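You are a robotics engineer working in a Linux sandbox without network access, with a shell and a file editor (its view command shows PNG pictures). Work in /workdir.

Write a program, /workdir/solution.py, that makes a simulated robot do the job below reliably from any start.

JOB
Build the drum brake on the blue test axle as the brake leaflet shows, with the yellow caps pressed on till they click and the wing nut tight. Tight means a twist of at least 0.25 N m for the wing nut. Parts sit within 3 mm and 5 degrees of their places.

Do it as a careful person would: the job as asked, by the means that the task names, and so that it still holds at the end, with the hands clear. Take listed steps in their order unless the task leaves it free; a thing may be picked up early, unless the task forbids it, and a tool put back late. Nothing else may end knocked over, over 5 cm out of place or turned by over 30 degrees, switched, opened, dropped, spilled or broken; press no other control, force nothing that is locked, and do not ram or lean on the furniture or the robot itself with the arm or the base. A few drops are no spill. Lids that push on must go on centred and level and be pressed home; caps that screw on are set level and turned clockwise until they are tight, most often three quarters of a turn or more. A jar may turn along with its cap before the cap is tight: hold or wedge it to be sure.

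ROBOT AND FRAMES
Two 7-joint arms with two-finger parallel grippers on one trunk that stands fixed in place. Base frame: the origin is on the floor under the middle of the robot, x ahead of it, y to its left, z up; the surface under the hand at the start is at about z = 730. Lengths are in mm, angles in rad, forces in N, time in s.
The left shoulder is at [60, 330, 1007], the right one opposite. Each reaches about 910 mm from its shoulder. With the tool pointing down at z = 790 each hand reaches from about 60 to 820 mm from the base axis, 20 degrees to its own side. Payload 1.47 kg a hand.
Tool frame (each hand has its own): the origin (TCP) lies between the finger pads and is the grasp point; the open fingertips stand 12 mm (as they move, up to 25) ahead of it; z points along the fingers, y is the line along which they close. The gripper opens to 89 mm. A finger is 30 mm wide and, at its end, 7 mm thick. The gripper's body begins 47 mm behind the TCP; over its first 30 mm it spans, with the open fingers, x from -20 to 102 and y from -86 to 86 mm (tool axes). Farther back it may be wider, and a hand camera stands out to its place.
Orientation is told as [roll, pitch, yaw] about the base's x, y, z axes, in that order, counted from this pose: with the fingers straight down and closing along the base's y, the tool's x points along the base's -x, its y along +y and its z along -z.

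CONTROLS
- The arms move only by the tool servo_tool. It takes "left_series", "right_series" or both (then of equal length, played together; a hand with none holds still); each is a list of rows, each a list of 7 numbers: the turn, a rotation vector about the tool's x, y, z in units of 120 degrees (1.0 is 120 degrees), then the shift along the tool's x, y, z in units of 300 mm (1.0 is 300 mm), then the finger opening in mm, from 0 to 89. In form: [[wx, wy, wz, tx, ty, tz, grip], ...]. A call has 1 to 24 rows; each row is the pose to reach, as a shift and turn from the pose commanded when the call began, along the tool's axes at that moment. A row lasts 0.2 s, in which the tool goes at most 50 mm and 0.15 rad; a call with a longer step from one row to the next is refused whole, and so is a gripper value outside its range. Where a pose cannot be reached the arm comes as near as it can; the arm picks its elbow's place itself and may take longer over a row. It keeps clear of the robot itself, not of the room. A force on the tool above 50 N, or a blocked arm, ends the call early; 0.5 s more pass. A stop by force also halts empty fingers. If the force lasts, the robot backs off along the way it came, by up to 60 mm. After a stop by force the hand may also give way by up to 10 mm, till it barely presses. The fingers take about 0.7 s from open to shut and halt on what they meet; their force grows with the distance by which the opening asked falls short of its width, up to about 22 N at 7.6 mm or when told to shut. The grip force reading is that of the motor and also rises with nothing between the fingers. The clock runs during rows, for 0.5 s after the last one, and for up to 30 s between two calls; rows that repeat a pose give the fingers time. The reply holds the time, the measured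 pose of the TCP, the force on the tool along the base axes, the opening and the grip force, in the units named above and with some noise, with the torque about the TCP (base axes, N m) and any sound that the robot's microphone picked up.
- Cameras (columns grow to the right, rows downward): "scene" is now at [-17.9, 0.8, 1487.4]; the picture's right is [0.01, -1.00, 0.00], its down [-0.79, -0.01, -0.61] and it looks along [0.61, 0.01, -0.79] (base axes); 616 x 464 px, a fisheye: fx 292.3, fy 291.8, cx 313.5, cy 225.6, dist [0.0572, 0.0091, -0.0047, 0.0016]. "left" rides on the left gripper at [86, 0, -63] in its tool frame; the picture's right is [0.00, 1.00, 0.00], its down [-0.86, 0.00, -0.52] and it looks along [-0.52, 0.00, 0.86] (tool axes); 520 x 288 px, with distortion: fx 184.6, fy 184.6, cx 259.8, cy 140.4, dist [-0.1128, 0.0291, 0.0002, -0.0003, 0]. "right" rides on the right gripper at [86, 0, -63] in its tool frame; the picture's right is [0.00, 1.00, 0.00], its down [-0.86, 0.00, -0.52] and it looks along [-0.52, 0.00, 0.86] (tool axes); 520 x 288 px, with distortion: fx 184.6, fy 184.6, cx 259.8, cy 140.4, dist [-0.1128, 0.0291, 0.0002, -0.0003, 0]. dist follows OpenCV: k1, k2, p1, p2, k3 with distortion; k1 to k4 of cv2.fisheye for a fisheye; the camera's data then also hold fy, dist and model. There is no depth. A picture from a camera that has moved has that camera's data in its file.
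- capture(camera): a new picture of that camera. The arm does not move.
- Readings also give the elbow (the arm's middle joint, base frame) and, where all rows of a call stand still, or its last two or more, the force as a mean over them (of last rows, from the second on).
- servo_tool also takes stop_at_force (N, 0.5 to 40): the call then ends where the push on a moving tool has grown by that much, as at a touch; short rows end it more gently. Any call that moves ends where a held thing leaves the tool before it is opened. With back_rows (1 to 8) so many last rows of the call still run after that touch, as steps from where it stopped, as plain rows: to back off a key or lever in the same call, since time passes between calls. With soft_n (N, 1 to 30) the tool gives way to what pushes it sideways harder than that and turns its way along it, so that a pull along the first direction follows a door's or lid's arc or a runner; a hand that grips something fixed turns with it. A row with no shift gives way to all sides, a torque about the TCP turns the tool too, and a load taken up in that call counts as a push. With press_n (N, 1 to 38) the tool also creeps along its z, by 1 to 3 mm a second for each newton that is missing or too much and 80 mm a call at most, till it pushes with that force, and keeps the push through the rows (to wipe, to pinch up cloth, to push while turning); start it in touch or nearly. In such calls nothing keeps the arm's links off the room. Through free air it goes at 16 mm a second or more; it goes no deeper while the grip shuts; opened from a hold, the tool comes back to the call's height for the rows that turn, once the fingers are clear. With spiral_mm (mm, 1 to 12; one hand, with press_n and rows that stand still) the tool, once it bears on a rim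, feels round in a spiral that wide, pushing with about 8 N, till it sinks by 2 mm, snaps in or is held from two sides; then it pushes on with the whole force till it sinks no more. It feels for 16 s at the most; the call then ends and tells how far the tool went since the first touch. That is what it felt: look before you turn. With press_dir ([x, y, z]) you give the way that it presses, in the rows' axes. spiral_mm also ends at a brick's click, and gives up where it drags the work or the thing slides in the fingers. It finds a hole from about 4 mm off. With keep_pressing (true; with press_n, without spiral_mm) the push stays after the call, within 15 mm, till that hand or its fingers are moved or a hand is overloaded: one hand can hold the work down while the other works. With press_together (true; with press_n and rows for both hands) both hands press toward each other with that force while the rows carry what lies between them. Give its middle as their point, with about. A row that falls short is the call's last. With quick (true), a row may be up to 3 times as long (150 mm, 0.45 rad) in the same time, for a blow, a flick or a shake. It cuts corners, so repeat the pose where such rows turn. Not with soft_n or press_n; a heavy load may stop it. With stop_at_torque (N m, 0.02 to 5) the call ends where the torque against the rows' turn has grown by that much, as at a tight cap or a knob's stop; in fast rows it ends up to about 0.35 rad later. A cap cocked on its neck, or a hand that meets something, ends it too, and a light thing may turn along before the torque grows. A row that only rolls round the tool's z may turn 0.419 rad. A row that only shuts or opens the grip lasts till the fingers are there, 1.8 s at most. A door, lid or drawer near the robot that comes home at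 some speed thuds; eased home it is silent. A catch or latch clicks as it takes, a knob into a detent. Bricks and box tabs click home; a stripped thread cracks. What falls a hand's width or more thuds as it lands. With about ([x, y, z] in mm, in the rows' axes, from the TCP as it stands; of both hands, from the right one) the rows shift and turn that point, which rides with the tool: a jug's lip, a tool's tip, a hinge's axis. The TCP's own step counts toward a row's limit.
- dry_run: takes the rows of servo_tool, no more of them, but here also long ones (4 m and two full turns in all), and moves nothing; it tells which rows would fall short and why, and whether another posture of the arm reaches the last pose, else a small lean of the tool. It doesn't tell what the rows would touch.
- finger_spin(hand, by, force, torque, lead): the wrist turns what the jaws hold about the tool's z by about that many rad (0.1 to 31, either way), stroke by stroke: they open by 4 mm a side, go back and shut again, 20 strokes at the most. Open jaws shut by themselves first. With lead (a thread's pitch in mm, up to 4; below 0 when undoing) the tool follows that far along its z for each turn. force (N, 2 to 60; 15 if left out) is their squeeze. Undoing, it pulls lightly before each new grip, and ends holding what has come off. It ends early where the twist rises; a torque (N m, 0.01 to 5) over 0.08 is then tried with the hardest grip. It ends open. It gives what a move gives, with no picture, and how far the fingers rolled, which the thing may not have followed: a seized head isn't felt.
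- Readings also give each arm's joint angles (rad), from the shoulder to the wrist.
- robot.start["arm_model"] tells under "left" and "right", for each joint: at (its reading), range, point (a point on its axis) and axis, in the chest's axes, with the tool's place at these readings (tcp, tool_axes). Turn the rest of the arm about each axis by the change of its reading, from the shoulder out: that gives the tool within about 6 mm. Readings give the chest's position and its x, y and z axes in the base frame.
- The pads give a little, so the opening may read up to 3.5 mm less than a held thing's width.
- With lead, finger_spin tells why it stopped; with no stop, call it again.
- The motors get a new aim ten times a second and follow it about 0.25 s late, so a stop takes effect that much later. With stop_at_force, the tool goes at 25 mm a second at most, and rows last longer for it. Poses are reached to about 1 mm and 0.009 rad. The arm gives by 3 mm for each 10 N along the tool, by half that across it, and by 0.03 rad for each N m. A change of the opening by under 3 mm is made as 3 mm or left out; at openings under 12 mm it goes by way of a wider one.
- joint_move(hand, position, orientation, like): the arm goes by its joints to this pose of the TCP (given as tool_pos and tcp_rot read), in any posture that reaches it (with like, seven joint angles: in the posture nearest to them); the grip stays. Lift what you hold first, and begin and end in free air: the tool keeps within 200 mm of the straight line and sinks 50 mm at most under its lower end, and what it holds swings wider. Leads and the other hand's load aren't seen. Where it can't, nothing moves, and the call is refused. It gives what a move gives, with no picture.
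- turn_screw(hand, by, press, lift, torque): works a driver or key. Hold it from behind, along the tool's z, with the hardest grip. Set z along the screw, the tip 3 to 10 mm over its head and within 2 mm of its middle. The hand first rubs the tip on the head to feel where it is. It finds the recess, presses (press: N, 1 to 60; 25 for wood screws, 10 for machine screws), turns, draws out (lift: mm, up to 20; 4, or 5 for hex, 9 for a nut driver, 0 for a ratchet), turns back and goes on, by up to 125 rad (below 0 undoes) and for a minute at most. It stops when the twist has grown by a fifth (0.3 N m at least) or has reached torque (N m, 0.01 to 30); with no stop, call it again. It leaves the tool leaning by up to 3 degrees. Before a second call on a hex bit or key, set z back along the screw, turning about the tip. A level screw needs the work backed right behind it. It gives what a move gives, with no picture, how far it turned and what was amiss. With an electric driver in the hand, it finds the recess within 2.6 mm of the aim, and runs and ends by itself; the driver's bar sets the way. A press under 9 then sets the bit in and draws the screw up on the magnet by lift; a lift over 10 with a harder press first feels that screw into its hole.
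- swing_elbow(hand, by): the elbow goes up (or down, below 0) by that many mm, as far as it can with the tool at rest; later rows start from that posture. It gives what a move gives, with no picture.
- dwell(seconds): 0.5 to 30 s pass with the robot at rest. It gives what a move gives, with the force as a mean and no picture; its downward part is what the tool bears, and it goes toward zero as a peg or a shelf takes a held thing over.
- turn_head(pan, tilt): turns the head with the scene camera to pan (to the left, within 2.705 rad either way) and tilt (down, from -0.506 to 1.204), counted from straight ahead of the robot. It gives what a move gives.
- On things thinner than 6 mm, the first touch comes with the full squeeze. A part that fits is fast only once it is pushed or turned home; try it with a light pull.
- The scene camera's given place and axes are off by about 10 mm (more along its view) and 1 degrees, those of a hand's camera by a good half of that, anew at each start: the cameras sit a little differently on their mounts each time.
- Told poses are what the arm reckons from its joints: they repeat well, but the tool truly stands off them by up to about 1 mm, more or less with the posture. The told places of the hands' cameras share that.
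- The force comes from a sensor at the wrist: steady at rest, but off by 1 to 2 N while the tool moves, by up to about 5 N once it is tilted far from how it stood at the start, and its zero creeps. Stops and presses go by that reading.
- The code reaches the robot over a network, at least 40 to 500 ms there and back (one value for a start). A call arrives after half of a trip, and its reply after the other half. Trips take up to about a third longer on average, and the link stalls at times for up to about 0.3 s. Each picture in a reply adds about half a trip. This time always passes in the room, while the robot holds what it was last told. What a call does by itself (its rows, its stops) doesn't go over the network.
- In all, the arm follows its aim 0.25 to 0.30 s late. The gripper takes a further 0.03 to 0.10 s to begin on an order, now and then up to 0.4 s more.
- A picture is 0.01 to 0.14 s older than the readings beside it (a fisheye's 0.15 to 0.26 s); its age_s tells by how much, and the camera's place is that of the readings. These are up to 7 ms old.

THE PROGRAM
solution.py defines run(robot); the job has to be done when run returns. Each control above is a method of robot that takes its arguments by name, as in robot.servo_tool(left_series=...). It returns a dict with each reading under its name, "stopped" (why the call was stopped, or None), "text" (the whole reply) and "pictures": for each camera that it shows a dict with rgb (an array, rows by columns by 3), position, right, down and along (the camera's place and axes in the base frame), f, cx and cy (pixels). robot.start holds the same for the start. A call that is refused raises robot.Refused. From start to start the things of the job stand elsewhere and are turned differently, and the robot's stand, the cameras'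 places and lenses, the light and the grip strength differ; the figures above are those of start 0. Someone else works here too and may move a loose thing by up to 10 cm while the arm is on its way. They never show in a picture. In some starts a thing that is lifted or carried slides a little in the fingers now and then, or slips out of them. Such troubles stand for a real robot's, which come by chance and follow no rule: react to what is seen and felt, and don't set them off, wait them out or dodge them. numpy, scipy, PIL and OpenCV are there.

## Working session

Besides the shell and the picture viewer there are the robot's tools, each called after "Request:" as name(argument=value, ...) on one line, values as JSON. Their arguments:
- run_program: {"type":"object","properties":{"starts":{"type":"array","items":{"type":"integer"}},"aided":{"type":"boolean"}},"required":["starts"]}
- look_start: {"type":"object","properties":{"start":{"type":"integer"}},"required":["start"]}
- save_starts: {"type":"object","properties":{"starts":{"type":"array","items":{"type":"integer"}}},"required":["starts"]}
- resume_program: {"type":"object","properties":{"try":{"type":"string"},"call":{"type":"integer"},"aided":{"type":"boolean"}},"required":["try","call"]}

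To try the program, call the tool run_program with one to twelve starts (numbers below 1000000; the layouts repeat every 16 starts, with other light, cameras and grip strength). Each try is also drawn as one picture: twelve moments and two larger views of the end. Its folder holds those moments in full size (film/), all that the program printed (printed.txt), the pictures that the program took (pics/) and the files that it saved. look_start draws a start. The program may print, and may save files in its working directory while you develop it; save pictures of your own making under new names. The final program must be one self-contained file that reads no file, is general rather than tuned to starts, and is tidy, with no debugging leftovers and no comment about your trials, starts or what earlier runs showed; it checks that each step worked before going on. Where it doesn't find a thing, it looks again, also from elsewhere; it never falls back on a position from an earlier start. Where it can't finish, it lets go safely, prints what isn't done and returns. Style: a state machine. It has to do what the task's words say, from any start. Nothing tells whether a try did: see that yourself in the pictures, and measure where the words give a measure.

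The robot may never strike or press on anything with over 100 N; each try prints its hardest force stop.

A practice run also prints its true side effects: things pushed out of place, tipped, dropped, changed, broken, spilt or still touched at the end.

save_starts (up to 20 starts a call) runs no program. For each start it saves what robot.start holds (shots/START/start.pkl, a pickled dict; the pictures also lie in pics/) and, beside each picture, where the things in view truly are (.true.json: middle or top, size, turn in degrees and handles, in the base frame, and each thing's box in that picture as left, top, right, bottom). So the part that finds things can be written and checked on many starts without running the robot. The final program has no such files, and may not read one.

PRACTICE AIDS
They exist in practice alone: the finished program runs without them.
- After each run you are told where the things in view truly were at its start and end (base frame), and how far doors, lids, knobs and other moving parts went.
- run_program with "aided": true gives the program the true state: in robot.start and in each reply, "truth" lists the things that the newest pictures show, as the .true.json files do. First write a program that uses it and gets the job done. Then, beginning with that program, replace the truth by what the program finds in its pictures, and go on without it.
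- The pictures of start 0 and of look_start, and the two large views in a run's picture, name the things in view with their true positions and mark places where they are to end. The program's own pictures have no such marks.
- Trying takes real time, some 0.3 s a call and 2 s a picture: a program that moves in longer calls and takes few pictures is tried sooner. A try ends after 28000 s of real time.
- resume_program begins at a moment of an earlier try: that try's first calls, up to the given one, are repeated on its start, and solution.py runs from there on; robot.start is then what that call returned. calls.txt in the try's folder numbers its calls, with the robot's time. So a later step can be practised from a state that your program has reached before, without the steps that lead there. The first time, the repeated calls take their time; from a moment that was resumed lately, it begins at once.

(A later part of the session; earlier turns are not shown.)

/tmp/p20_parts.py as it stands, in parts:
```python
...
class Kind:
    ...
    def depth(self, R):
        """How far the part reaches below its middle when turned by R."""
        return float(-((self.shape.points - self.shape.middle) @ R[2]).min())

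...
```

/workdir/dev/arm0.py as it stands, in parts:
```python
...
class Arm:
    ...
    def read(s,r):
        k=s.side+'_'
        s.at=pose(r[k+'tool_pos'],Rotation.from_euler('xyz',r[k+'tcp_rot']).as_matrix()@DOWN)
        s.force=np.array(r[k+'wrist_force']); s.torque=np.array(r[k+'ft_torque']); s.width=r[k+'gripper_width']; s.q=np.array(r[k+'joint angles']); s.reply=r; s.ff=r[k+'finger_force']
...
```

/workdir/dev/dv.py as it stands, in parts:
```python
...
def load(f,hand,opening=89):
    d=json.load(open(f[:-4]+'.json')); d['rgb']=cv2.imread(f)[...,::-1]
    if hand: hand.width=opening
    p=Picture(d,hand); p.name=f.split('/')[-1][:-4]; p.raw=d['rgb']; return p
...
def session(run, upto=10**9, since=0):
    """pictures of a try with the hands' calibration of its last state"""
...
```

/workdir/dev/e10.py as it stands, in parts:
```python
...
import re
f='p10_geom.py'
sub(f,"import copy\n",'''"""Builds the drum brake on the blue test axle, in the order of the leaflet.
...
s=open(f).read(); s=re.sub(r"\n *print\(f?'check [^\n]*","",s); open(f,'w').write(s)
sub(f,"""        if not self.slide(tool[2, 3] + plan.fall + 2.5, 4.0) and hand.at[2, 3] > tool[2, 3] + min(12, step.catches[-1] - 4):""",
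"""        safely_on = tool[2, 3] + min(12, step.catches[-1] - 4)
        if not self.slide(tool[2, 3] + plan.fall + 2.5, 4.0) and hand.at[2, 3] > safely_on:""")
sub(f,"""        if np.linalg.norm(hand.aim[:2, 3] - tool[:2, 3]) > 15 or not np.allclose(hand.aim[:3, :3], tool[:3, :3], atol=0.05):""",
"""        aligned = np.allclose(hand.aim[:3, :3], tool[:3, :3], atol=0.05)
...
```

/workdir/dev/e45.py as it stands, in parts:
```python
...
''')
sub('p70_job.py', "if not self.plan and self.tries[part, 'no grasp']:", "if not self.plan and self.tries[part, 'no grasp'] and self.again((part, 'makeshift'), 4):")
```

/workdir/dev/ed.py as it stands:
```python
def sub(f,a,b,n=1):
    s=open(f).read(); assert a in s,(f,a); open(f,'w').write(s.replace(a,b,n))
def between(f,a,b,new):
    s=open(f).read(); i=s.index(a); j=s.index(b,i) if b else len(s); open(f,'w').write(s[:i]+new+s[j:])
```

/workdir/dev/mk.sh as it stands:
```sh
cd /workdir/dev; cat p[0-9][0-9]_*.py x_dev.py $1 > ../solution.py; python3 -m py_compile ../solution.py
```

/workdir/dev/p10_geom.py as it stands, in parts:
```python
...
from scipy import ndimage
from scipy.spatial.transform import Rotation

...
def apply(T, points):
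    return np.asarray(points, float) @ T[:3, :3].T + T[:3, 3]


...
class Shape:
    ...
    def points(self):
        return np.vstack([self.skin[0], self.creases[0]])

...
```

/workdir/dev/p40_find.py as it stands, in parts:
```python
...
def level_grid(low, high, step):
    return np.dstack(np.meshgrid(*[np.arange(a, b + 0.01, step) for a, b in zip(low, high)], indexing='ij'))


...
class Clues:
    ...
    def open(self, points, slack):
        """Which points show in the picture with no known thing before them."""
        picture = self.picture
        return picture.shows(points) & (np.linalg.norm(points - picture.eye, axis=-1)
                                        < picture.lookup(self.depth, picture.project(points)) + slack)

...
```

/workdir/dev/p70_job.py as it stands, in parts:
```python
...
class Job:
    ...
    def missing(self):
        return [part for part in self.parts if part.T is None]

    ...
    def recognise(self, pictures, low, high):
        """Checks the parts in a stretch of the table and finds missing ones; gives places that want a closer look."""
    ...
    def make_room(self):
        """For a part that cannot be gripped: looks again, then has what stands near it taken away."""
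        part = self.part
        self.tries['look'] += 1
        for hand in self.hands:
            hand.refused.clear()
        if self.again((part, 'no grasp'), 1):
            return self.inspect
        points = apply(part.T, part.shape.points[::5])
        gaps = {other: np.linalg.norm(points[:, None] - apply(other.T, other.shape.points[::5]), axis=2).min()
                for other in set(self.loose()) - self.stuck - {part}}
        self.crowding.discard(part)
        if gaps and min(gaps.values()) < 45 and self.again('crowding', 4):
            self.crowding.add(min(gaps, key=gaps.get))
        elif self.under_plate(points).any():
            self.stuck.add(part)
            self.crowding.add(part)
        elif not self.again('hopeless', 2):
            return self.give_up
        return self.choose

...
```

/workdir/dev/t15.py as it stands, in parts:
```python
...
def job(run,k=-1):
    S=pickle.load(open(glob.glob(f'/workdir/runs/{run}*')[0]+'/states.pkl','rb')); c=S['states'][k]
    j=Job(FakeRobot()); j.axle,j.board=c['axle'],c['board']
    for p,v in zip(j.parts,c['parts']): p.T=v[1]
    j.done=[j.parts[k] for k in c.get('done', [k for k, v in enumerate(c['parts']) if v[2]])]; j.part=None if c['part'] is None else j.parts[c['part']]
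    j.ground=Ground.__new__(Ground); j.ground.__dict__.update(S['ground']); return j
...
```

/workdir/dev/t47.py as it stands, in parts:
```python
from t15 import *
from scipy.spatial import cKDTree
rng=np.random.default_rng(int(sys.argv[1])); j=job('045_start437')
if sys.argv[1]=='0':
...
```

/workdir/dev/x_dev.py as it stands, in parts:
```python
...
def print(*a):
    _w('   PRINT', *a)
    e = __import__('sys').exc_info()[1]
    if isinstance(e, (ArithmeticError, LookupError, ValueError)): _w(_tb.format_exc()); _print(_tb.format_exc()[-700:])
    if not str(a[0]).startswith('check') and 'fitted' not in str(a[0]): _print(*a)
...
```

View /workdir/pics/m.png

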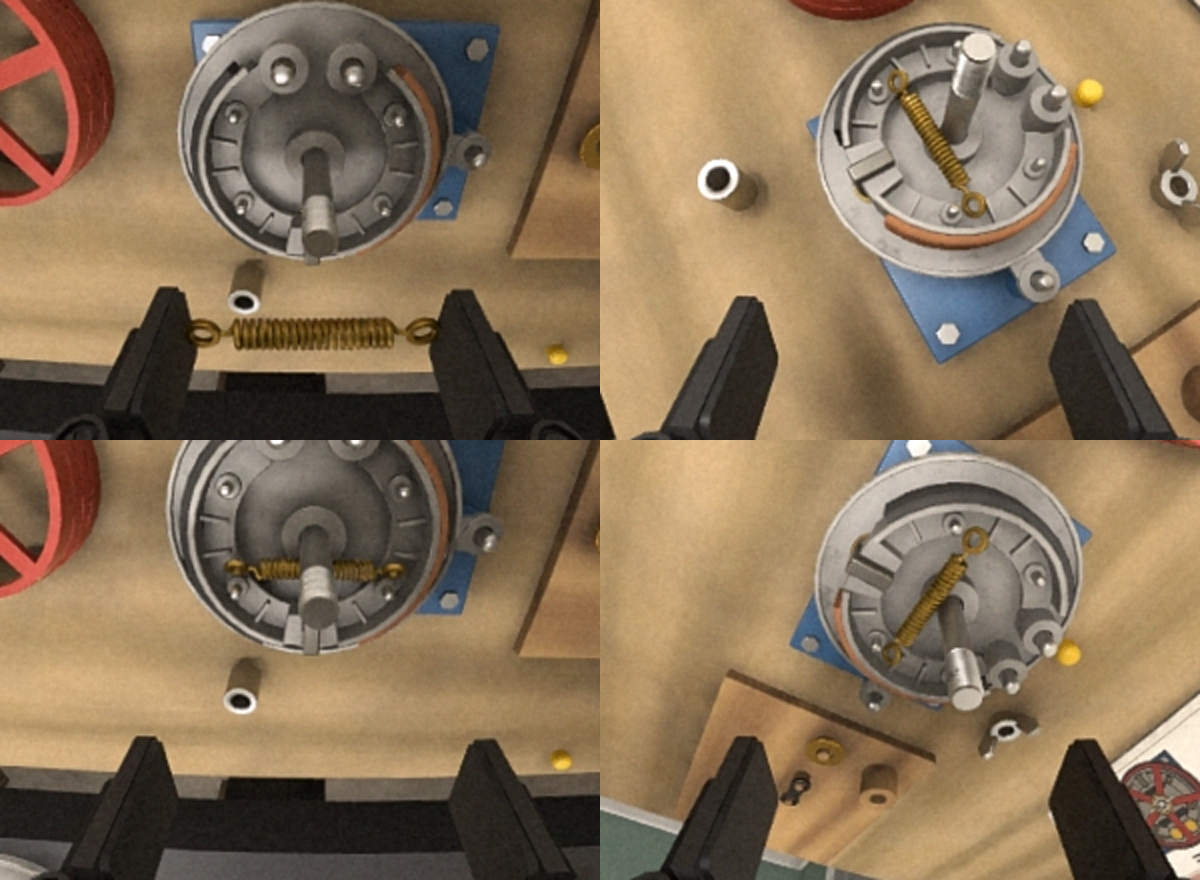

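```bash
cd /workdir/dev; mkdir -p bak_046; cp p[0-9][0-9]_*.py x_dev.py bak_046/; sh mk.sh; free -m; sed -n 32,218p p30_camera.py
```

```text
               total        used        free      shared  buff/cache   available
Mem:            3984         382        3462          13         410        3602
Swap:              0           0           0
def box_corners(boxes):
    return np.stack([boxes[:, [i, j, k], [0, 1, 2]] for i in (0, 1) for j in (0, 1) for k in (0, 1)], 1)


# ---------------------------------------------------------------------------
# Pictures and model fitting.
# ---------------------------------------------------------------------------

BINS = 8
EDGE_WORTH = 12.0
COOL, RUDDY = np.float32([-0.48, 0.88, 0]), np.float32([0.88, 0.48, 0])


def tenths(values):
    return np.rint(10 * values).astype(np.int8)


def bin_of(normals):
    return np.rint(np.arctan2(normals[:, 1], normals[:, 0]) * BINS / PI).astype(int) % BINS


class Picture:
    def __init__(self, data, hand=None):
        self.hand = hand
        self.opening = hand.width if hand else None
        self.told = pose(data['position'], Rotation.from_matrix(
            np.column_stack([data['right'], data['down'], data['along']])).as_matrix())
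        self.focal = np.array([data['f'], data.get('fy', data['f'])], float)
        self.centre = np.array([data['cx'], data['cy']], float)
        self.dist = np.array(data['dist'], float)
        self.rgb = cv2.GaussianBlur(np.asarray(data['rgb'], np.float32), (0, 0), 0.6)
        self.size = np.array(self.rgb.shape[1::-1])

    def logs(self):
        """For each pixel: how red, how blue and how bright it is, as logarithms."""
        r, g, b = np.moveaxis(np.log(self.rgb + 4), 2, 0)
        return np.dstack([r - g, b - g, g])

    def colours(self):
        """The logs as they differ from those of the wood nearby, which takes out the cast of sun and shade."""
        colours = self.logs() - (self.hand.wood if self.hand else wood_colour([self]))
        cool, ruddy = colours @ COOL, colours @ RUDDY
        wood = np.float32((np.abs(cool + 0.02) < 0.16) & (np.abs(ruddy - 0.015) < 0.06) & (colours[..., 2] > -0.7))
        cast = cv2.GaussianBlur(cool * wood, (0, 0), 9) / (cv2.GaussianBlur(wood, (0, 0), 9) + 0.08)
        return colours - cast[..., None] * COOL

    @property
    def camera(self):
        return self.told @ self.hand.mount if self.hand else self.told

    @property
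    def eye(self):
        return self.camera[:3, 3]

    @property
    def tool(self):
        return self.told @ inv(LENS)

    def pixels(self, local):
        """Where points given in the axes of a hand's camera show."""
        k1, k2, p1, p2, _ = self.dist
        depth = np.maximum(local[..., 2], 1.0)
        x, y = local[..., 0] / depth, local[..., 1] / depth
        r2 = np.minimum(x * x + y * y, 6.0)
        gain = 1 + k1 * r2 + k2 * r2 * r2
        return self.centre + self.focal * np.stack([x * gain + 2 * p1 * x * y + p2 * (r2 + 2 * x * x),
                                                    y * gain + 2 * p2 * x * y + p1 * (r2 + 2 * y * y)], -1)

    @cached_property
    def tones(self):
        """For each material, the log of how likely it is to give each pixel, in tenths."""
        red, blue, bright = cv2.split(self.colours())
        likely = np.full((len(TONES), *bright.shape), 0.15, np.float32)
        for layer, streaks in zip(likely, TONES.values()):
            for start, end, width, level, spread, share in streaks:
                u, v, du, dv = red - start[0], blue - start[1], end[0] - start[0], end[1] - start[1]
                along = np.clip((u * du + v * dv) / (du * du + dv * dv), 0, 1)
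                miss = ((u - along * du) ** 2 + (v - along * dv) ** 2) / width ** 2 + ((bright - level) / spread) ** 2
                peak = share / (2 * PI * width * spread * (math.hypot(du, dv) + 2.5 * width))
                layer += peak * np.exp(-0.5 * np.minimum(miss, 40))
        return tenths(np.log(likely))

    @cached_property
    def contrasts(self):
        """For each of the BINS directions, what an edge across it is worth near each pixel, in tenths."""
        dx, dy = (cv2.Sobel(self.rgb, cv2.CV_32F, *order, scale=1 / 8) for order in ((1, 0), (0, 1)))
        xx, xy, yy = (dx * dx).sum(2), (dx * dy).sum(2), (dy * dy).sum(2)
        layers = []
        for angle in np.arange(BINS) * PI / BINS:
            c, s = math.cos(angle), math.sin(angle)
            power = c * c * xx + 2 * c * s * xy + s * s * yy
            layer = power / (power + 50) * (power / (xx + yy + 1e-3)) ** 4
            widened = cv2.GaussianBlur(cv2.dilate(layer, np.ones((3, 3))), (0, 0), 0.8)
            layers.append(widened - 0.5 * cv2.blur(layer, (15, 15)))
        return tenths(EDGE_WORTH * (np.array(layers) - 0.3))

    def project(self, points):
        return self.pixels(apply(inv(self.camera), points))

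    def rays(self, pixels):
        plain = ((np.asarray(pixels, float) - self.centre) / self.focal).reshape(-1, 1, 2)
        if self.hand:
            flat = cv2.undistortPointsIter(plain, np.eye(3), self.dist, None, None, (cv2.TERM_CRITERIA_COUNT, 30, 0))
        else:
            flat = cv2.fisheye.undistortPoints(plain, np.eye(3), self.dist)
        return unit(np.c_[flat[:, 0], np.ones(len(flat))] @ self.camera[:3, :3].T)

    def on_level(self, pixels, z):
        rays = self.rays(pixels)
        return self.eye + rays * ((z - self.eye[2]) / np.minimum(rays[:, 2:], -0.05))

    @cached_property
    def unmasked(self):
        """The pixels that the hand's own fingers leave free."""
        mask = np.zeros(self.rgb.shape[:2], np.uint8)
        mask[2:-2, 2:-2] = 1
        for corners in box_corners(finger_boxes(self.opening) + [[-0.5], [0.5]]):
            outline = self.project(apply(self.tool, corners))
            cv2.fillConvexPoly(mask, cv2.convexHull(np.rint(outline).astype(np.int32)), 0)
        return mask > 0

    def lookup(self, image, pixels):
        cells = np.clip(np.rint(pixels).astype(int), 0, self.size - 1)
        return image[cells[..., 1], cells[..., 0]]

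    def sees(self, pixels):
        return self.lookup(self.unmasked, pixels)

    def shows(self, points):
        """Which points of the room lie in the picture and clear of the fingers."""
        return self.sees(self.project(points)) & ((points - self.eye) @ self.camera[:3, 2] > 20)

    def hidden(self, points, things):
        hidden = np.zeros(len(points), bool)
        for shape, T in things:
            back = inv(T)
            hidden[~hidden] = shape.hides(apply(back, points[~hidden]), apply(back, self.eye))
        return hidden

    def outline(self, shape, T, others=()):
        """The edges of a thing that show in this picture: points and directions in its own frame."""
        points, tangents = shape.outline(apply(inv(T), self.eye))
        world = apply(T, points)
        shown = self.shows(world)
        shown[shown] = ~self.hidden(world[shown], others)
        return points[shown], tangents[shown]

    def across(self, T, points, tangents):
        """The pixels of edge points, the edges' normals there and their lengths in pixels for each mm."""
        pixels = self.project(apply(T, points))
        along = (self.project(apply(T, points + 0.1 * tangents)) - pixels) * 10
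        return pixels, unit(along) @ [[0, 1], [-1, 0]], np.linalg.norm(along, axis=1)

    def nearest_edges(self, pixels, normals, reach):
        """How far along each normal the likeliest edge lies, and how clear it is."""
        steps = np.arange(-reach - 1, reach + 1.01, 0.25)
        line = pixels[:, None] + steps[:, None] * normals[:, None]
        side = (normals @ [[0, 1], [-1, 0]])[:, None]
        profile = sum(cv2.remap(self.rgb, (line + k * side).astype(np.float32), None, cv2.INTER_LINEAR,
                                borderMode=cv2.BORDER_REPLICATE) for k in (-1, 0, 1)) / 3
        slope = np.linalg.norm(profile[:, 4:] - profile[:, :-4], axis=2)
        before, here, after, steps = slope[:, :-2], slope[:, 1:-1], slope[:, 2:], steps[3:-3]
        merit = np.where((here >= before) & (here > after), here / (here + 8) * np.exp(-2 * (steps / reach) ** 2), 0)
        best = np.arange(len(pixels)), merit.argmax(1)
        a, b, c = before[best], here[best], after[best]
        offset = steps[best[1]] + 0.25 * np.clip(0.5 * (a - c) / np.minimum(a - 2 * b + c, -1e-6), -1, 1)
        return offset, np.where(merit[best] > 0, b * b / (b * b + 36), 0)


def wood_colour(pictures):
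    logs = np.vstack([picture.logs()[::3, ::3].reshape(-1, 3) for picture in pictures])
    warmth = logs[:, 0] - logs[:, 1]
    bright = logs[:, 2] > np.percentile(logs[:, 2], 95) - 1
    return np.median(logs[bright & (warmth > 0.2) & (warmth < 0.95)], 0)


def twist(vector):
    return pose(vector[:3], turn(vector[3:]))


def untwist(T):
    return np.r_[T[:3, 3], turn_vector(T[:3, :3])]


MOUNT_SPREAD = np.array([6, 6, 12, 0.015, 0.015, 0.015])
```

```bash
cd /workdir/dev; cat p40_find.py
```

```text
# ---------------------------------------------------------------------------
# The table top, and finding parts on it.
# ---------------------------------------------------------------------------

def disc(cells):
    return cv2.getStructuringElement(cv2.MORPH_ELLIPSE, (2 * cells + 1,) * 2)


def level_grid(low, high, step):
    return np.dstack(np.meshgrid(*[np.arange(a, b + 0.01, step) for a, b in zip(low, high)], indexing='ij'))


def at_height(xy, z):
    return np.concatenate([xy, np.full((*xy.shape[:-1], 1), z)], -1)


class Ground:
    """A map of the table top, with the leaflet and whatever else stands on it that is no part of the job."""
    CELL = 4.0

    def __init__(self, pictures, axle):
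        self.low = axle[:2, 3] - [340, 540]
        self.xy = level_grid(self.low, axle[:2, 3] + [420, 540], self.CELL)
        points = at_height(self.xy, TABLE)
        seen, plain, redness, white = np.zeros((4, *points.shape[:2]))
        for picture in pictures:
            shown = picture.shows(points) & (unit(picture.eye - points)[..., 2] > 0.6)
            red, blue, bright = np.moveaxis(picture.lookup(picture.colours(), picture.project(points)), 2, 0)
            wood = shown & (np.hypot(red - 0.02, blue) < 0.11) & (bright > -0.9)
            seen += shown
            plain += wood
            redness += wood * (RUDDY[0] * red + RUDDY[1] * blue)
            white += shown & (np.hypot(red + 0.13, blue - 0.25) < 0.08) & (bright > -0.1)
        bare = cv2.morphologyEx((plain > 0.25 * seen).astype(np.uint8), cv2.MORPH_OPEN, disc(2))
        self.bare, self.redness = bare.astype(float), bare * redness / np.maximum(plain, 1)
        self.table = self.rectangle(plain > 0.8 * seen)
        behind = (self.xy[..., 0] > axle[0, 3] + 120) & self.table.any(0)
        solid = (self.table | behind) & (bare == 0) & (np.linalg.norm(self.xy - axle[:2, 3], axis=2) > 112)
        labels = ndimage.label(cv2.morphologyEx(solid.astype(np.uint8), cv2.MORPH_OPEN, disc(2)))[0]
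        self.heights = np.zeros(bare.shape)
        for number, box in enumerate(ndimage.find_objects(labels), 1):
            patch = labels == number
            if max(span.stop - span.start for span in box) * self.CELL > 200:
                paper = (white[patch].sum() > 0.2 * seen[patch].sum()
                         or not self.table[patch].all() and behind[patch].all())
                ramp = np.minimum(270, 15 + 1.8 * self.CELL * np.cumsum(patch, 0))
                self.heights[patch] = ramp[patch] if paper else 80
        self.clutter = np.c_[self.xy.reshape(-1, 2), TABLE + self.heights.ravel()][self.heights.ravel() > 0]
        self.clear = ndimage.distance_transform_edt(self.table & (self.heights == 0)) * self.CELL
        self.foreign = ndimage.binary_dilation(self.heights > 0, iterations=2)

    @staticmethod
    def rectangle(mask):
        """The rectangle round the bulk of a mask."""
        labels = ndimage.label(ndimage.binary_opening(mask, disc(2)))[0]
        sizes = np.bincount(labels[labels > 0])
        bulk = sizes[labels] > 0.2 * sizes.max()
        bulk &= np.outer(*[count > 0.15 * count.max() for count in (bulk.sum(1), bulk.sum(0))])
        corners = cv2.boxPoints(cv2.minAreaRect(np.argwhere(bulk)[:, ::-1].astype(np.int32)))
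        return cv2.fillConvexPoly(np.zeros(mask.shape, np.uint8), np.rint(corners).astype(np.int32), 1) > 0

    def lookup(self, layer, points):
        cells = np.clip(np.rint((points[..., :2] - self.low) / self.CELL).astype(int), 0, np.array(layer.shape) - 1)
        return layer[cells[..., 0], cells[..., 1]]


def find_board(ground, pictures, others):
    """The parts board is a little redder than the table round it."""
    def mean_over(mask):
        total, count = (cv2.filter2D(layer, -1, mask / mask.sum(), borderType=cv2.BORDER_CONSTANT)
                        for layer in (ground.redness, ground.bare))
        return np.where(count > 0.45, total / np.maximum(count, 0.01), np.nan)

    board, guesses = SHAPES['board'], []
    for yaw in np.radians(np.arange(0, 180, 5)):
        beyond = (np.abs(level_grid((-180, -180), (180, 180), ground.CELL) @ rz(yaw)[:2, :2]) - board.high[:2]).max(2)
        contrast = np.nan_to_num(mean_over((beyond < 0) & (beyond > -30)) - mean_over((beyond > 0) & (beyond < 30)))
        guesses.append((contrast.max(), pose([*ground.xy.reshape(-1, 2)[contrast.argmax()], TABLE], rz(yaw))))
    guess = max(guesses, key=lambda entry: entry[0])[1]
    views = best_views(pictures, guess[:3, 3], 6)
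    found = [fit(board, guess @ pose(R=rz(a)), views, LEVEL * [9, 9, 1, 1, 1, 0.1], others, (7, 5, 4, 3, 2, 1.5))
             for a in (0, PI)]
    found += [T @ pose(R=rz(PI)) for T in found]
    match, T = max(((edge_match(board, T, views, others)[0], T) for T in found), key=lambda entry: entry[0])
    return T if match > 0.25 else None


def best_views(pictures, point, most):
    """The nearest pictures that show a point."""
    ring = point + 12 * np.array([[0, 0, 0], [1, 0, 0], [-1, 0, 0], [0, 1, 0], [0, -1, 0]])
    return sorted((picture for picture in pictures if picture.shows(ring).all()),
                  key=lambda picture: np.linalg.norm(picture.eye - point))[:most]


@cache
def pixel_rays(size, focal, centre, dist):
    pixels = np.dstack(np.meshgrid(np.arange(size[0]), np.arange(size[1]))).astype(np.float32)
    flat = cv2.undistortPoints(((pixels - centre) / focal).reshape(-1, 1, 2), np.eye(3), np.array(dist))
    return at_height(flat.reshape(pixels.shape), 1).astype(np.float32)


GREYS = [1, 2]
FAMILIES = [GREYS, [3, 4], [5]]


class Clues:
    """What a picture shows beyond the things that are known."""
    FAR = 4000.0

    def __init__(self, picture, things, ground):
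        self.picture = picture
        keys = np.full(picture.rgb.shape[:2], self.FAR * 8, np.float32)
        for shape, T in things:
            points, normals, tones = shape.skin
            world = apply(T, points)
            shown = picture.shows(world) & (((picture.eye - world) * (normals @ T[:3, :3].T)).sum(1) > 0)
            if shown.any():
                distance, own = np.linalg.norm(world[shown] - picture.eye, axis=1), np.full_like(keys, self.FAR * 8)
                np.minimum.at(own, tuple(np.rint(picture.project(world[shown])).astype(int).T[::-1]),
                              (np.rint(distance) * 8 + tones[shown]).astype(np.float32))
                gap = 1.3 * shape.step * picture.focal[0] / np.percentile(distance, 25)
                keys = np.minimum(keys, cv2.erode(own, disc(math.ceil(0.6 * gap))))
        self.depth, labels = np.divmod(keys.astype(np.int16), 8)
        lens = map(tuple, (picture.size, picture.focal, picture.centre, picture.dist))
        rays = pixel_rays(*lens) @ picture.camera[:3, :3].T
        floor = picture.eye + rays * ((TABLE - picture.eye[2]) / np.minimum(rays[..., 2:], -0.05))
        tones, behind = picture.tones, self.depth == self.FAR
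        self.murky = behind & (ground.lookup(ground.clear, floor) < 6)
        usual = np.where(self.murky, tones[GREYS].max(0), -20)
        present = np.array([cv2.dilate((labels == tone).view(np.uint8), disc(2)) > 0 for tone in range(len(TONES))])
        present[GREYS] |= present[-1] & present[0]
        usual = np.maximum(usual, np.where(present, tones, -20).max(0))
        self.valid = picture.unmasked & ~(behind & ground.lookup(ground.foreign, floor))
        self.maps = np.concatenate([np.clip(tones - usual, -25, 25), picture.contrasts]) * self.valid
        best = np.maximum(tones.max(0) - 10, usual + 7)
        self.odd = np.dstack([(tones[family].max(0) > best) & self.valid for family in FAMILIES])
        known = np.zeros((BINS, *keys.shape), np.uint8)
        for shape, T in things:
            points, tangents, real = shape.lines(apply(inv(T), picture.eye))
            real &= self.open(apply(T, points), 5)
            pixels, normals, _ = picture.across(T, points[real], tangents[real])
            known[(bin_of(normals), *np.rint(pixels).astype(int).T[::-1])] = 1
        known |= np.roll(known, 1, 0) | np.roll(known, -1, 0)
        old = np.array([cv2.dilate(layer, disc(2)) for layer in known]) > 0
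        self.maps[len(TONES):][old] = 0
        self.old = np.packbits(old, 0, 'little')[0]

    def open(self, points, slack):
        """Which points show in the picture with no known thing before them."""
        picture = self.picture
        return picture.shows(points) & (np.linalg.norm(points - picture.eye, axis=-1)
                                        < picture.lookup(self.depth, picture.project(points)) + slack)

    def scan(self, shape, turns, places):
        """A rough score for each turn of a shape with its middle at each of the places, which lie close together."""
        picture, centre = self.picture, places.mean(0)
        shifts = np.rint(picture.project(places) - picture.project(centre)).astype(int)
        middle = np.rint(picture.project(centre)).astype(int)
        reach = np.abs(picture.project(centre + shape.radius * np.vstack([np.eye(3), -np.eye(3)])) - middle).max()
        half = int(1.5 * reach + np.abs(shifts).max() + 2)
        pixels = middle + level_grid((-half, -half), (half, half), 1).astype(int).swapaxes(0, 1)
        inside = np.clip(pixels, 0, picture.size - 1)
        window = self.maps[:, inside[..., 1], inside[..., 0]].astype(np.float32)
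        window *= picture.lookup(self.depth, pixels) > np.linalg.norm(centre - picture.eye) - shape.radius - 12
        side, scores = 2 * half + 1, []
        offsets, which = np.unique(shifts @ [1, side], return_inverse=True)
        for R in turns:
            points, tangents, lengths, spots, tones, areas = shape.aspect((picture.eye - centre) @ R)
            T = pose(centre, R)
            edge, normals, _ = picture.across(T, points, tangents)
            cells = np.rint(np.vstack([edge, picture.project(apply(T, spots))])).astype(int) - middle + half
            index = np.r_[len(TONES) + bin_of(normals), tones] * side * side + cells @ [1, side]
            scores.append(np.float32(np.r_[lengths, areas] / 10) @ window.take(index[:, None] + offsets, mode='clip'))
        return np.array(scores)[:, which]

    def weigh(self, shape, T):
        """The score of one pose, the length of its edges that the picture bears out, and that of all of them."""
        picture, T = self.picture, T @ pose(shape.middle)
        points, tangents, lengths, spots, tones, areas = shape.aspect(apply(inv(T), picture.eye))
        pixels, normals, _ = picture.across(T, points, tangents)
        offset, weight = picture.nearest_edges(pixels, normals, 1.5)
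        u, v = np.clip(np.rint(pixels).astype(int), 0, picture.size - 1).T
        fresh = self.old[v, u] >> bin_of(normals) & 1 == 0
        lengths = lengths * (self.open(apply(T, points), 6) & self.valid[v, u] & fresh)
        u, v = np.clip(np.rint(picture.project(apply(T, spots))).astype(int), 0, picture.size - 1).T
        areas = areas * (self.open(apply(T, spots), 6) & self.valid[v, u])
        met = lengths @ (weight / (1 + offset ** 4))
        score = EDGE_WORTH * (met - 0.35 * lengths.sum()) + areas @ self.maps[tones, v, u] / 10
        return np.array([score, met, lengths.sum()])


def grounded(shape, T, things):
    """The pose of a part that rests close to a level face, put right down on it."""
    points = apply(T, shape.points)
    bottom = points[:, 2].min()
    feet, levels = points[points[:, 2] < bottom + 0.4, :2], [TABLE] if bottom < TABLE + 3.5 else []
    for other, at in things:
        faces = apply(at, other.skin[0][other.skin[1] @ at[2, :3] > 0.999])
        faces = faces[(np.abs(faces[:, 2] - bottom - 0.5) < 4)
                      & (np.linalg.norm(faces[:, :2] - feet.mean(0), axis=1) < shape.radius)]
        levels += list(faces[np.linalg.norm(faces[:, None, :2] - feet, axis=2).min(1) < 2.5, 2])
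    return shifted(T, UP * (np.median(levels) - bottom)) if levels else T


class Find(namedtuple('Find', 'score match kind T')):
    @property
    def convincing(self):
        return self.match > 0.42 and self.score > 12 * self.kind.shape.radius

    @property
    def certain(self):
        return self.match > (0.72 if self.kind.large else 0.62)

    @property
    def merit(self):
        return max(self.score, 0) * self.match


class Finder:
    """Tells where parts lie, from a set of pictures."""
    LEVELS = TABLE + np.array([3, 8, 13, 19, 26, 34, 41, 50, 59, 68, 80, 93])

    def __init__(self, pictures, things, ground):
        self.pictures, self.things, self.ground = pictures, things, ground
        self.known = np.vstack([apply(T, shape.skin[0]) for shape, T in things])
        self.clues = cache(lambda picture: Clues(picture, things, ground))

    def clouds(self, low, high):
        """Clouds of points in a stretch of the table that most views show as something new, each with its tones."""
        xy = level_grid(low, high, 3.0)
        points = np.stack([at_height(xy, z) for z in self.LEVELS], 2)
        under = np.full(xy.shape[:2], TABLE)
        cells = np.rint((self.known[:, :2] - low) / 3).astype(int)
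        inside = ((cells >= 0) & (cells < under.shape)).all(1)
        np.maximum.at(under, tuple(cells[inside].T), self.known[inside, 2])
        over = ndimage.binary_dilation(self.ground.table, iterations=6) & ~self.ground.foreign
        ceiling = ndimage.maximum_filter(under, 7) + 42
        room = self.ground.lookup(over, xy)[..., None] & (self.LEVELS < ceiling[..., None])
        seen, odd = np.zeros((2, *room.shape, len(FAMILIES)))
        for picture in self.pictures:
            near = room & (np.linalg.norm(xy - picture.eye[:2], axis=2) < 0.95 * (picture.eye[2] - TABLE))[..., None]
            if near.any():
                clues, pixels = self.clues(picture), picture.project(points[near])
                shown = (clues.open(points[near], 3) & picture.lookup(clues.valid, pixels))[:, None]
                murky = np.outer(picture.lookup(clues.murky, pixels), [family is GREYS for family in FAMILIES])
                seen[near] += shown & ~murky
                odd[near] += shown & picture.lookup(clues.odd, pixels)
        found = []
        for family, filled in zip(FAMILIES, np.moveaxis((odd >= 2) & (odd > 0.6 * seen), 3, 0)):
            labels = ndimage.label(ndimage.binary_dilation(filled.any(2)))[0]
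            found += [(points[filled & (labels == number)[..., None]], family) for number in range(1, labels.max() + 1)]
        return sorted((entry for entry in found if len(entry[0]) >= 8), key=lambda entry: -len(entry[0]))

    def judge(self, kind, T, views, others):
        """Scores a pose, after raising it out of whatever it has sunk into."""
        T = shifted(T, UP * max(0, (grounded(kind.shape, T, others) - T)[2, 3] - 1))
        score, met, length = sum(self.clues(view).weigh(kind.shape, T) for view in views)
        return Find(score / len(views), met / max(length, 30), kind, T)

    def refine(self, kind, T, views, reaches=(4, 3, 2, 1.5)):
        """Fits a pose in all ways, then lays the part down level if it rests nearly so."""
        shape, middle = kind.shape, apply(T, kind.shape.middle)
        others = [(other, at) for other, at in self.things
                  if np.linalg.norm(apply(at, other.middle) - middle) < other.radius + shape.radius + 40]
        T = fit(shape, T, views, [3, 3, 3, 0.15, 0.15, 0.15], others, reaches)
        free = self.judge(kind, T, views, others)
        R = kind.levelled(T[:3, :3])
        if np.abs((shape.skin[0] - shape.middle) @ (R - T[:3, :3]).T).max() > 6:
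            return free
        T = pose(apply(T, shape.middle) - R @ shape.middle, R)
        T = fit(shape, T, views, [2, 2, 2, 1e-4, 1e-4, 0.1], others, (2, 1.5))
        level = self.judge(kind, T, views, others)
        return level if level.score > free.score - 0.06 * abs(free.score) else free

    def tip(self, kind, T, views):
        """Tips a rough pose for as long as that fits better, as the part may lean on something."""
        shape = kind.shape
        R, middle = T[:3, :3], apply(T, shape.middle)
        angle = min(0.25, 5 / shape.radius)
        for _ in range(4):
            turns = [R] + [turn(sign * angle * axis) @ R for axis in np.eye(3) for sign in (-1, 1)]
            places = middle + np.mgrid[-3:3.1:1.5, -3:3.1:1.5, -3:3.1:1.5].reshape(3, -1).T
            scores = sum(self.clues(view).scan(shape, turns, places) for view in views)
            scores[1:] -= 0.02 * abs(scores.max())
            best, place = np.unravel_index(scores.argmax(), scores.shape)
            R, middle = turns[best], places[place]
            if best == 0:
                break
        return pose(middle - R @ shape.middle, R)

    def search(self, kind, low, high, rests, views=None):
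        """The best pose for a part whose middle lies between two corners."""
        shape, trials = kind.shape, []
        tiles = np.maximum(1, np.rint((high - low)[:2] / 40)).astype(int)
        size = (high - low)[:2] / tiles
        for tile in np.ndindex(*tiles):
            xy = level_grid(low[:2] + size * tile, low[:2] + size * tile + size, 2.2 + shape.radius / 40).reshape(-1, 2)
            close = np.linalg.norm(self.known[:, :2] - xy.mean(0), axis=1) < size.max() / 2 + 0.6 * shape.radius
            under = self.known[close, 2]
            for rest in rests:
                turns, depth = kind.headings(rest), kind.depth(rest)
                floors = np.arange(TABLE, min(under.max(initial=TABLE) + 2, max(high[2] - depth, TABLE + 1)), 4.0)
                floors = floors[floors + depth > min(low[2], floors[-1] + depth - 1)]
                places = np.vstack([at_height(xy, floor + depth) for floor in floors])
                shown = views or best_views(self.pictures, places.mean(0), 4)
                if shown:
                    scores = sum(self.clues(view).scan(shape, turns, places) for view in shown) / len(shown)
                    for k in np.argsort(-scores.max(1))[:3]:
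                        T = pose(places[scores[k].argmax()] - turns[k] @ shape.middle, turns[k])
                        trials.append((scores[k].max(), T))
        trials, chosen = sorted(trials, key=lambda trial: -trial[0]), []
        for score, T in trials:
            if (len(chosen) < 3 and score > 0.7 * max(trials[0][0], 1)
                    and all(kind.apart(T, other) > 8 for other in chosen)):
                chosen.append(T)
        finds = [self.refine(kind, self.tip(kind, T, shown), shown) for T in chosen
                 for shown in [views or best_views(self.pictures, apply(T, shape.middle), 4)] if shown]
        return max(finds, key=lambda find: find.score, default=None)

    def near(self, kind, T, upright=False):
        """The best pose for a part that is believed to lie about so."""
        middle, finds = apply(T, kind.shape.middle), [self.refine(kind, T, self.pictures)]
        if not (kind.large and finds[0].certain):
            rests = kind.rests[:1] if upright else kind.rests
            finds += [self.search(kind, middle - 7, middle + 7, [rest], self.pictures) for rest in rests]
        return max(filter(None, finds), key=lambda find: find.merit)

    def explain(self, cloud, kinds):
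        """The likeliest part in a cloud.  Small kinds wait while a large one may be in it."""
        low, high = cloud.min(0), cloud.max(0)
        span, finds = np.linalg.norm((high - low)[:2]), []
        kinds = [kind for kind in kinds if span > 0.8 * kind.shape.radius - 8
                 and len(cloud) > np.sort(kind.shape.high - kind.shape.low)[1:].prod() / 40]
        kinds = [kind for kind in kinds if kind.large and span > 80] or kinds
        for rests in (slice(1), slice(1, None)):
            for kind in kinds:
                play = np.maximum((high - low) / 2 - 0.6 * kind.shape.radius, 6 + 0.15 * kind.shape.radius)
                finds.append(self.search(kind, (low + high) / 2 - play, (low + high) / 2 + play, kind.rests[rests]))
            finds = sorted(filter(None, finds), key=lambda find: -find.merit)
            if finds and finds[0].kind.large and finds[0].match > 0.62:
                break
        return finds
```

```bash
cd /workdir/dev; cat > e46.py <<'EOF'
from ed import *
sub('p40_find.py', "levels += list(faces[np.linalg.norm(faces[:, None, :2] - feet, axis=2).min(1) < 2.5, 2])", "levels += list(faces[cKDTree(feet).query(faces[:, :2])[0] < 2.5, 2])")
sub('p70_job.py', """        gaps = {other: np.linalg.norm(points[:, None] - apply(other.T, other.shape.points[::5]), axis=2).min()
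""", """        gaps = {other: cKDTree(points).query(apply(other.T, other.shape.points[::5]))[0].min()
""")
sub('p10_geom.py', "from scipy.spatial.transform import Rotation", "from scipy.spatial import cKDTree\nfrom scipy.spatial.transform import Rotation")
EOF
python3 e46.py; timeout 500 python3 t49.py 044_start425 2>&1 | uniq | awk 'NR<8 || /^0 /'; sed -n 33,303p p10_geom.py | grep -n "def hides" -A22 | tail -28
```

```text
start (83, 83)
32 (164, 164)
ground (168, 167) [7, 16]
board (205, 214) [33, 49]
clouds (425, 503) [220, 316]
explain (453, 760) [227, 523]
explain (453, 760) [234, 245]
0 (476, 760)
224:    def hides(self, points, eye):
225-        """Which points the shape hides from the eye, all in the shape's own frame."""
226-        rays = unit(eye - points)
227-        nearest = ((self.middle - points) * rays).sum(1)
228-        miss = np.linalg.norm(points + nearest[:, None] * rays - self.middle, axis=1)
229-        hidden = np.zeros(len(points), bool)
230-        near = np.flatnonzero((miss < self.radius) & (nearest > -self.radius))
231-        if len(near):
232-            steps = np.r_[np.arange(0, 12, 0.6), np.arange(12, 2 * self.radius, 1.2)]
233-            reach = np.maximum(nearest[near] - self.radius, 0)[:, None] + steps
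234-            start, way = np.float32(points[near, None]), np.float32(rays[near, None])
235-            hidden[near] = self.filled(start + np.float32(reach[..., None]) * way).any(1)
236-        return hidden
237-
238-    def gathered(self, pieces):
239-        points, vectors, tones = [], [], []
240-        for solid in self.solids:
241-            for p, v in pieces(solid):
242-                points.append(apply(solid.T, p))
243-                vectors.append(v @ solid.T[:3, :3].T)
244-                tones += [list(TONES).index(solid.tone)] * len(p)
245-        return np.vstack(points), np.vstack(vectors), np.array(tones)
246-
```

```bash
cd /workdir/dev; cat > t50.py <<'EOF'
exec(open('t49.py').read().split("for name in ('clouds'")[0])
seen=set()
def wrapf(cls,name):
    f=getattr(cls,name)
    def g(*a,**k):
        c=tracemalloc.get_traced_memory()[0]; tracemalloc.reset_peak(); o=f(*a,**k); p=(tracemalloc.get_traced_memory()[1]-c)>>20
        if p>40: print(name,p,[getattr(x,'shape',None) if not isinstance(x,list) else len(x) for x in a[1:]],flush=True)
        return o
    setattr(cls,name,g)
wrapf(Clues,'scan'); wrapf(Clues,'weigh'); wrapf(Picture,'outline'); wrapf(Clues,'__init__')
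j.recognise(P,j.axle[:2, 3] - [310, 500], j.axle[:2, 3] + [370, 450])
EOF
timeout 500 python3 t50.py 044_start425 2>&1 | head -20
```

```text
start (83, 83)
32 (164, 164)
ground (168, 168) [7, 16]
board (205, 215) [33, 49]
scan 241 [None, 91, (81, 3)]
scan 296 [None, 7, (125, 3)]
scan 296 [None, 7, (125, 3)]
scan 296 [None, 7, (125, 3)]
scan 280 [None, 7, (125, 3)]
```

```bash
cd /workdir/dev; cat > e47.py <<'EOF'
from ed import *
between('p40_find.py', "        pixels = middle + level_grid((-half", "        side, scores = 2 * half + 1, []", '''        u, v = np.clip(middle + np.arange(-half, half + 1)[:, None], 0, picture.size - 1).T
        window = self.maps.take(v, 1).take(u, 2)
        window *= self.depth[np.ix_(v, u)] > np.linalg.norm(centre - picture.eye) - shape.radius - 12
''')
sub('p40_find.py', """            scores.append(np.float32(np.r_[lengths, areas] / 10) @ window.take(index[:, None] + offsets, mode='clip'))
""", """            values = window.take(index[:, None] + offsets, mode='clip')
            scores.append(np.float32(np.r_[lengths, areas] / 10) @ np.float32(values))
""")
EOF
cat > t51.py <<'EOF'
from t15 import *
import resource
run=sys.argv[1]
S=pickle.load(open(glob.glob(f'/workdir/runs/{run}*')[0]+'/states.pkl','rb'))['states']; k=[i for i,s in enumerate(S) if s['state']=='choose'][0]
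_,H,P,g=session(run,upto=S[k]['call'])
for p in P: del p.raw
j=job(run,k); t=time.time()
for p in j.parts: p.T=None
j.recognise(P,j.axle[:2, 3] - [310, 500], j.axle[:2, 3] + [370, 450]); print(run,'%.0fs'%(time.time()-t),resource.getrusage(0).ru_maxrss//1024,'%.4f'%sum(p.T.sum() for p in j.parts if p.T is not None),len(j.missing()))
EOF
(timeout 250 python3 t51.py 044_start425 & timeout 250 python3 t51.py 045_start432; wait); python3 e47.py; (timeout 250 python3 t51.py 044_start425 & timeout 250 python3 t51.py 045_start432; wait); python3 lint.py
```

```text
044_start425 85s 739 18157.3780 0
045_start432 94s 675 15048.5688 0
044_start425 54s 540 18157.3780 0
045_start432 60s 553 15048.5688 0
unused: []
local limbs ['step', 'eye']
local tones ['layer']
```

```bash
cd /workdir/dev; sh mk.sh; mkdir -p bak_047; cp p[0-9][0-9]_*.py x_dev.py bak_047/
```

```text
(no output)
```

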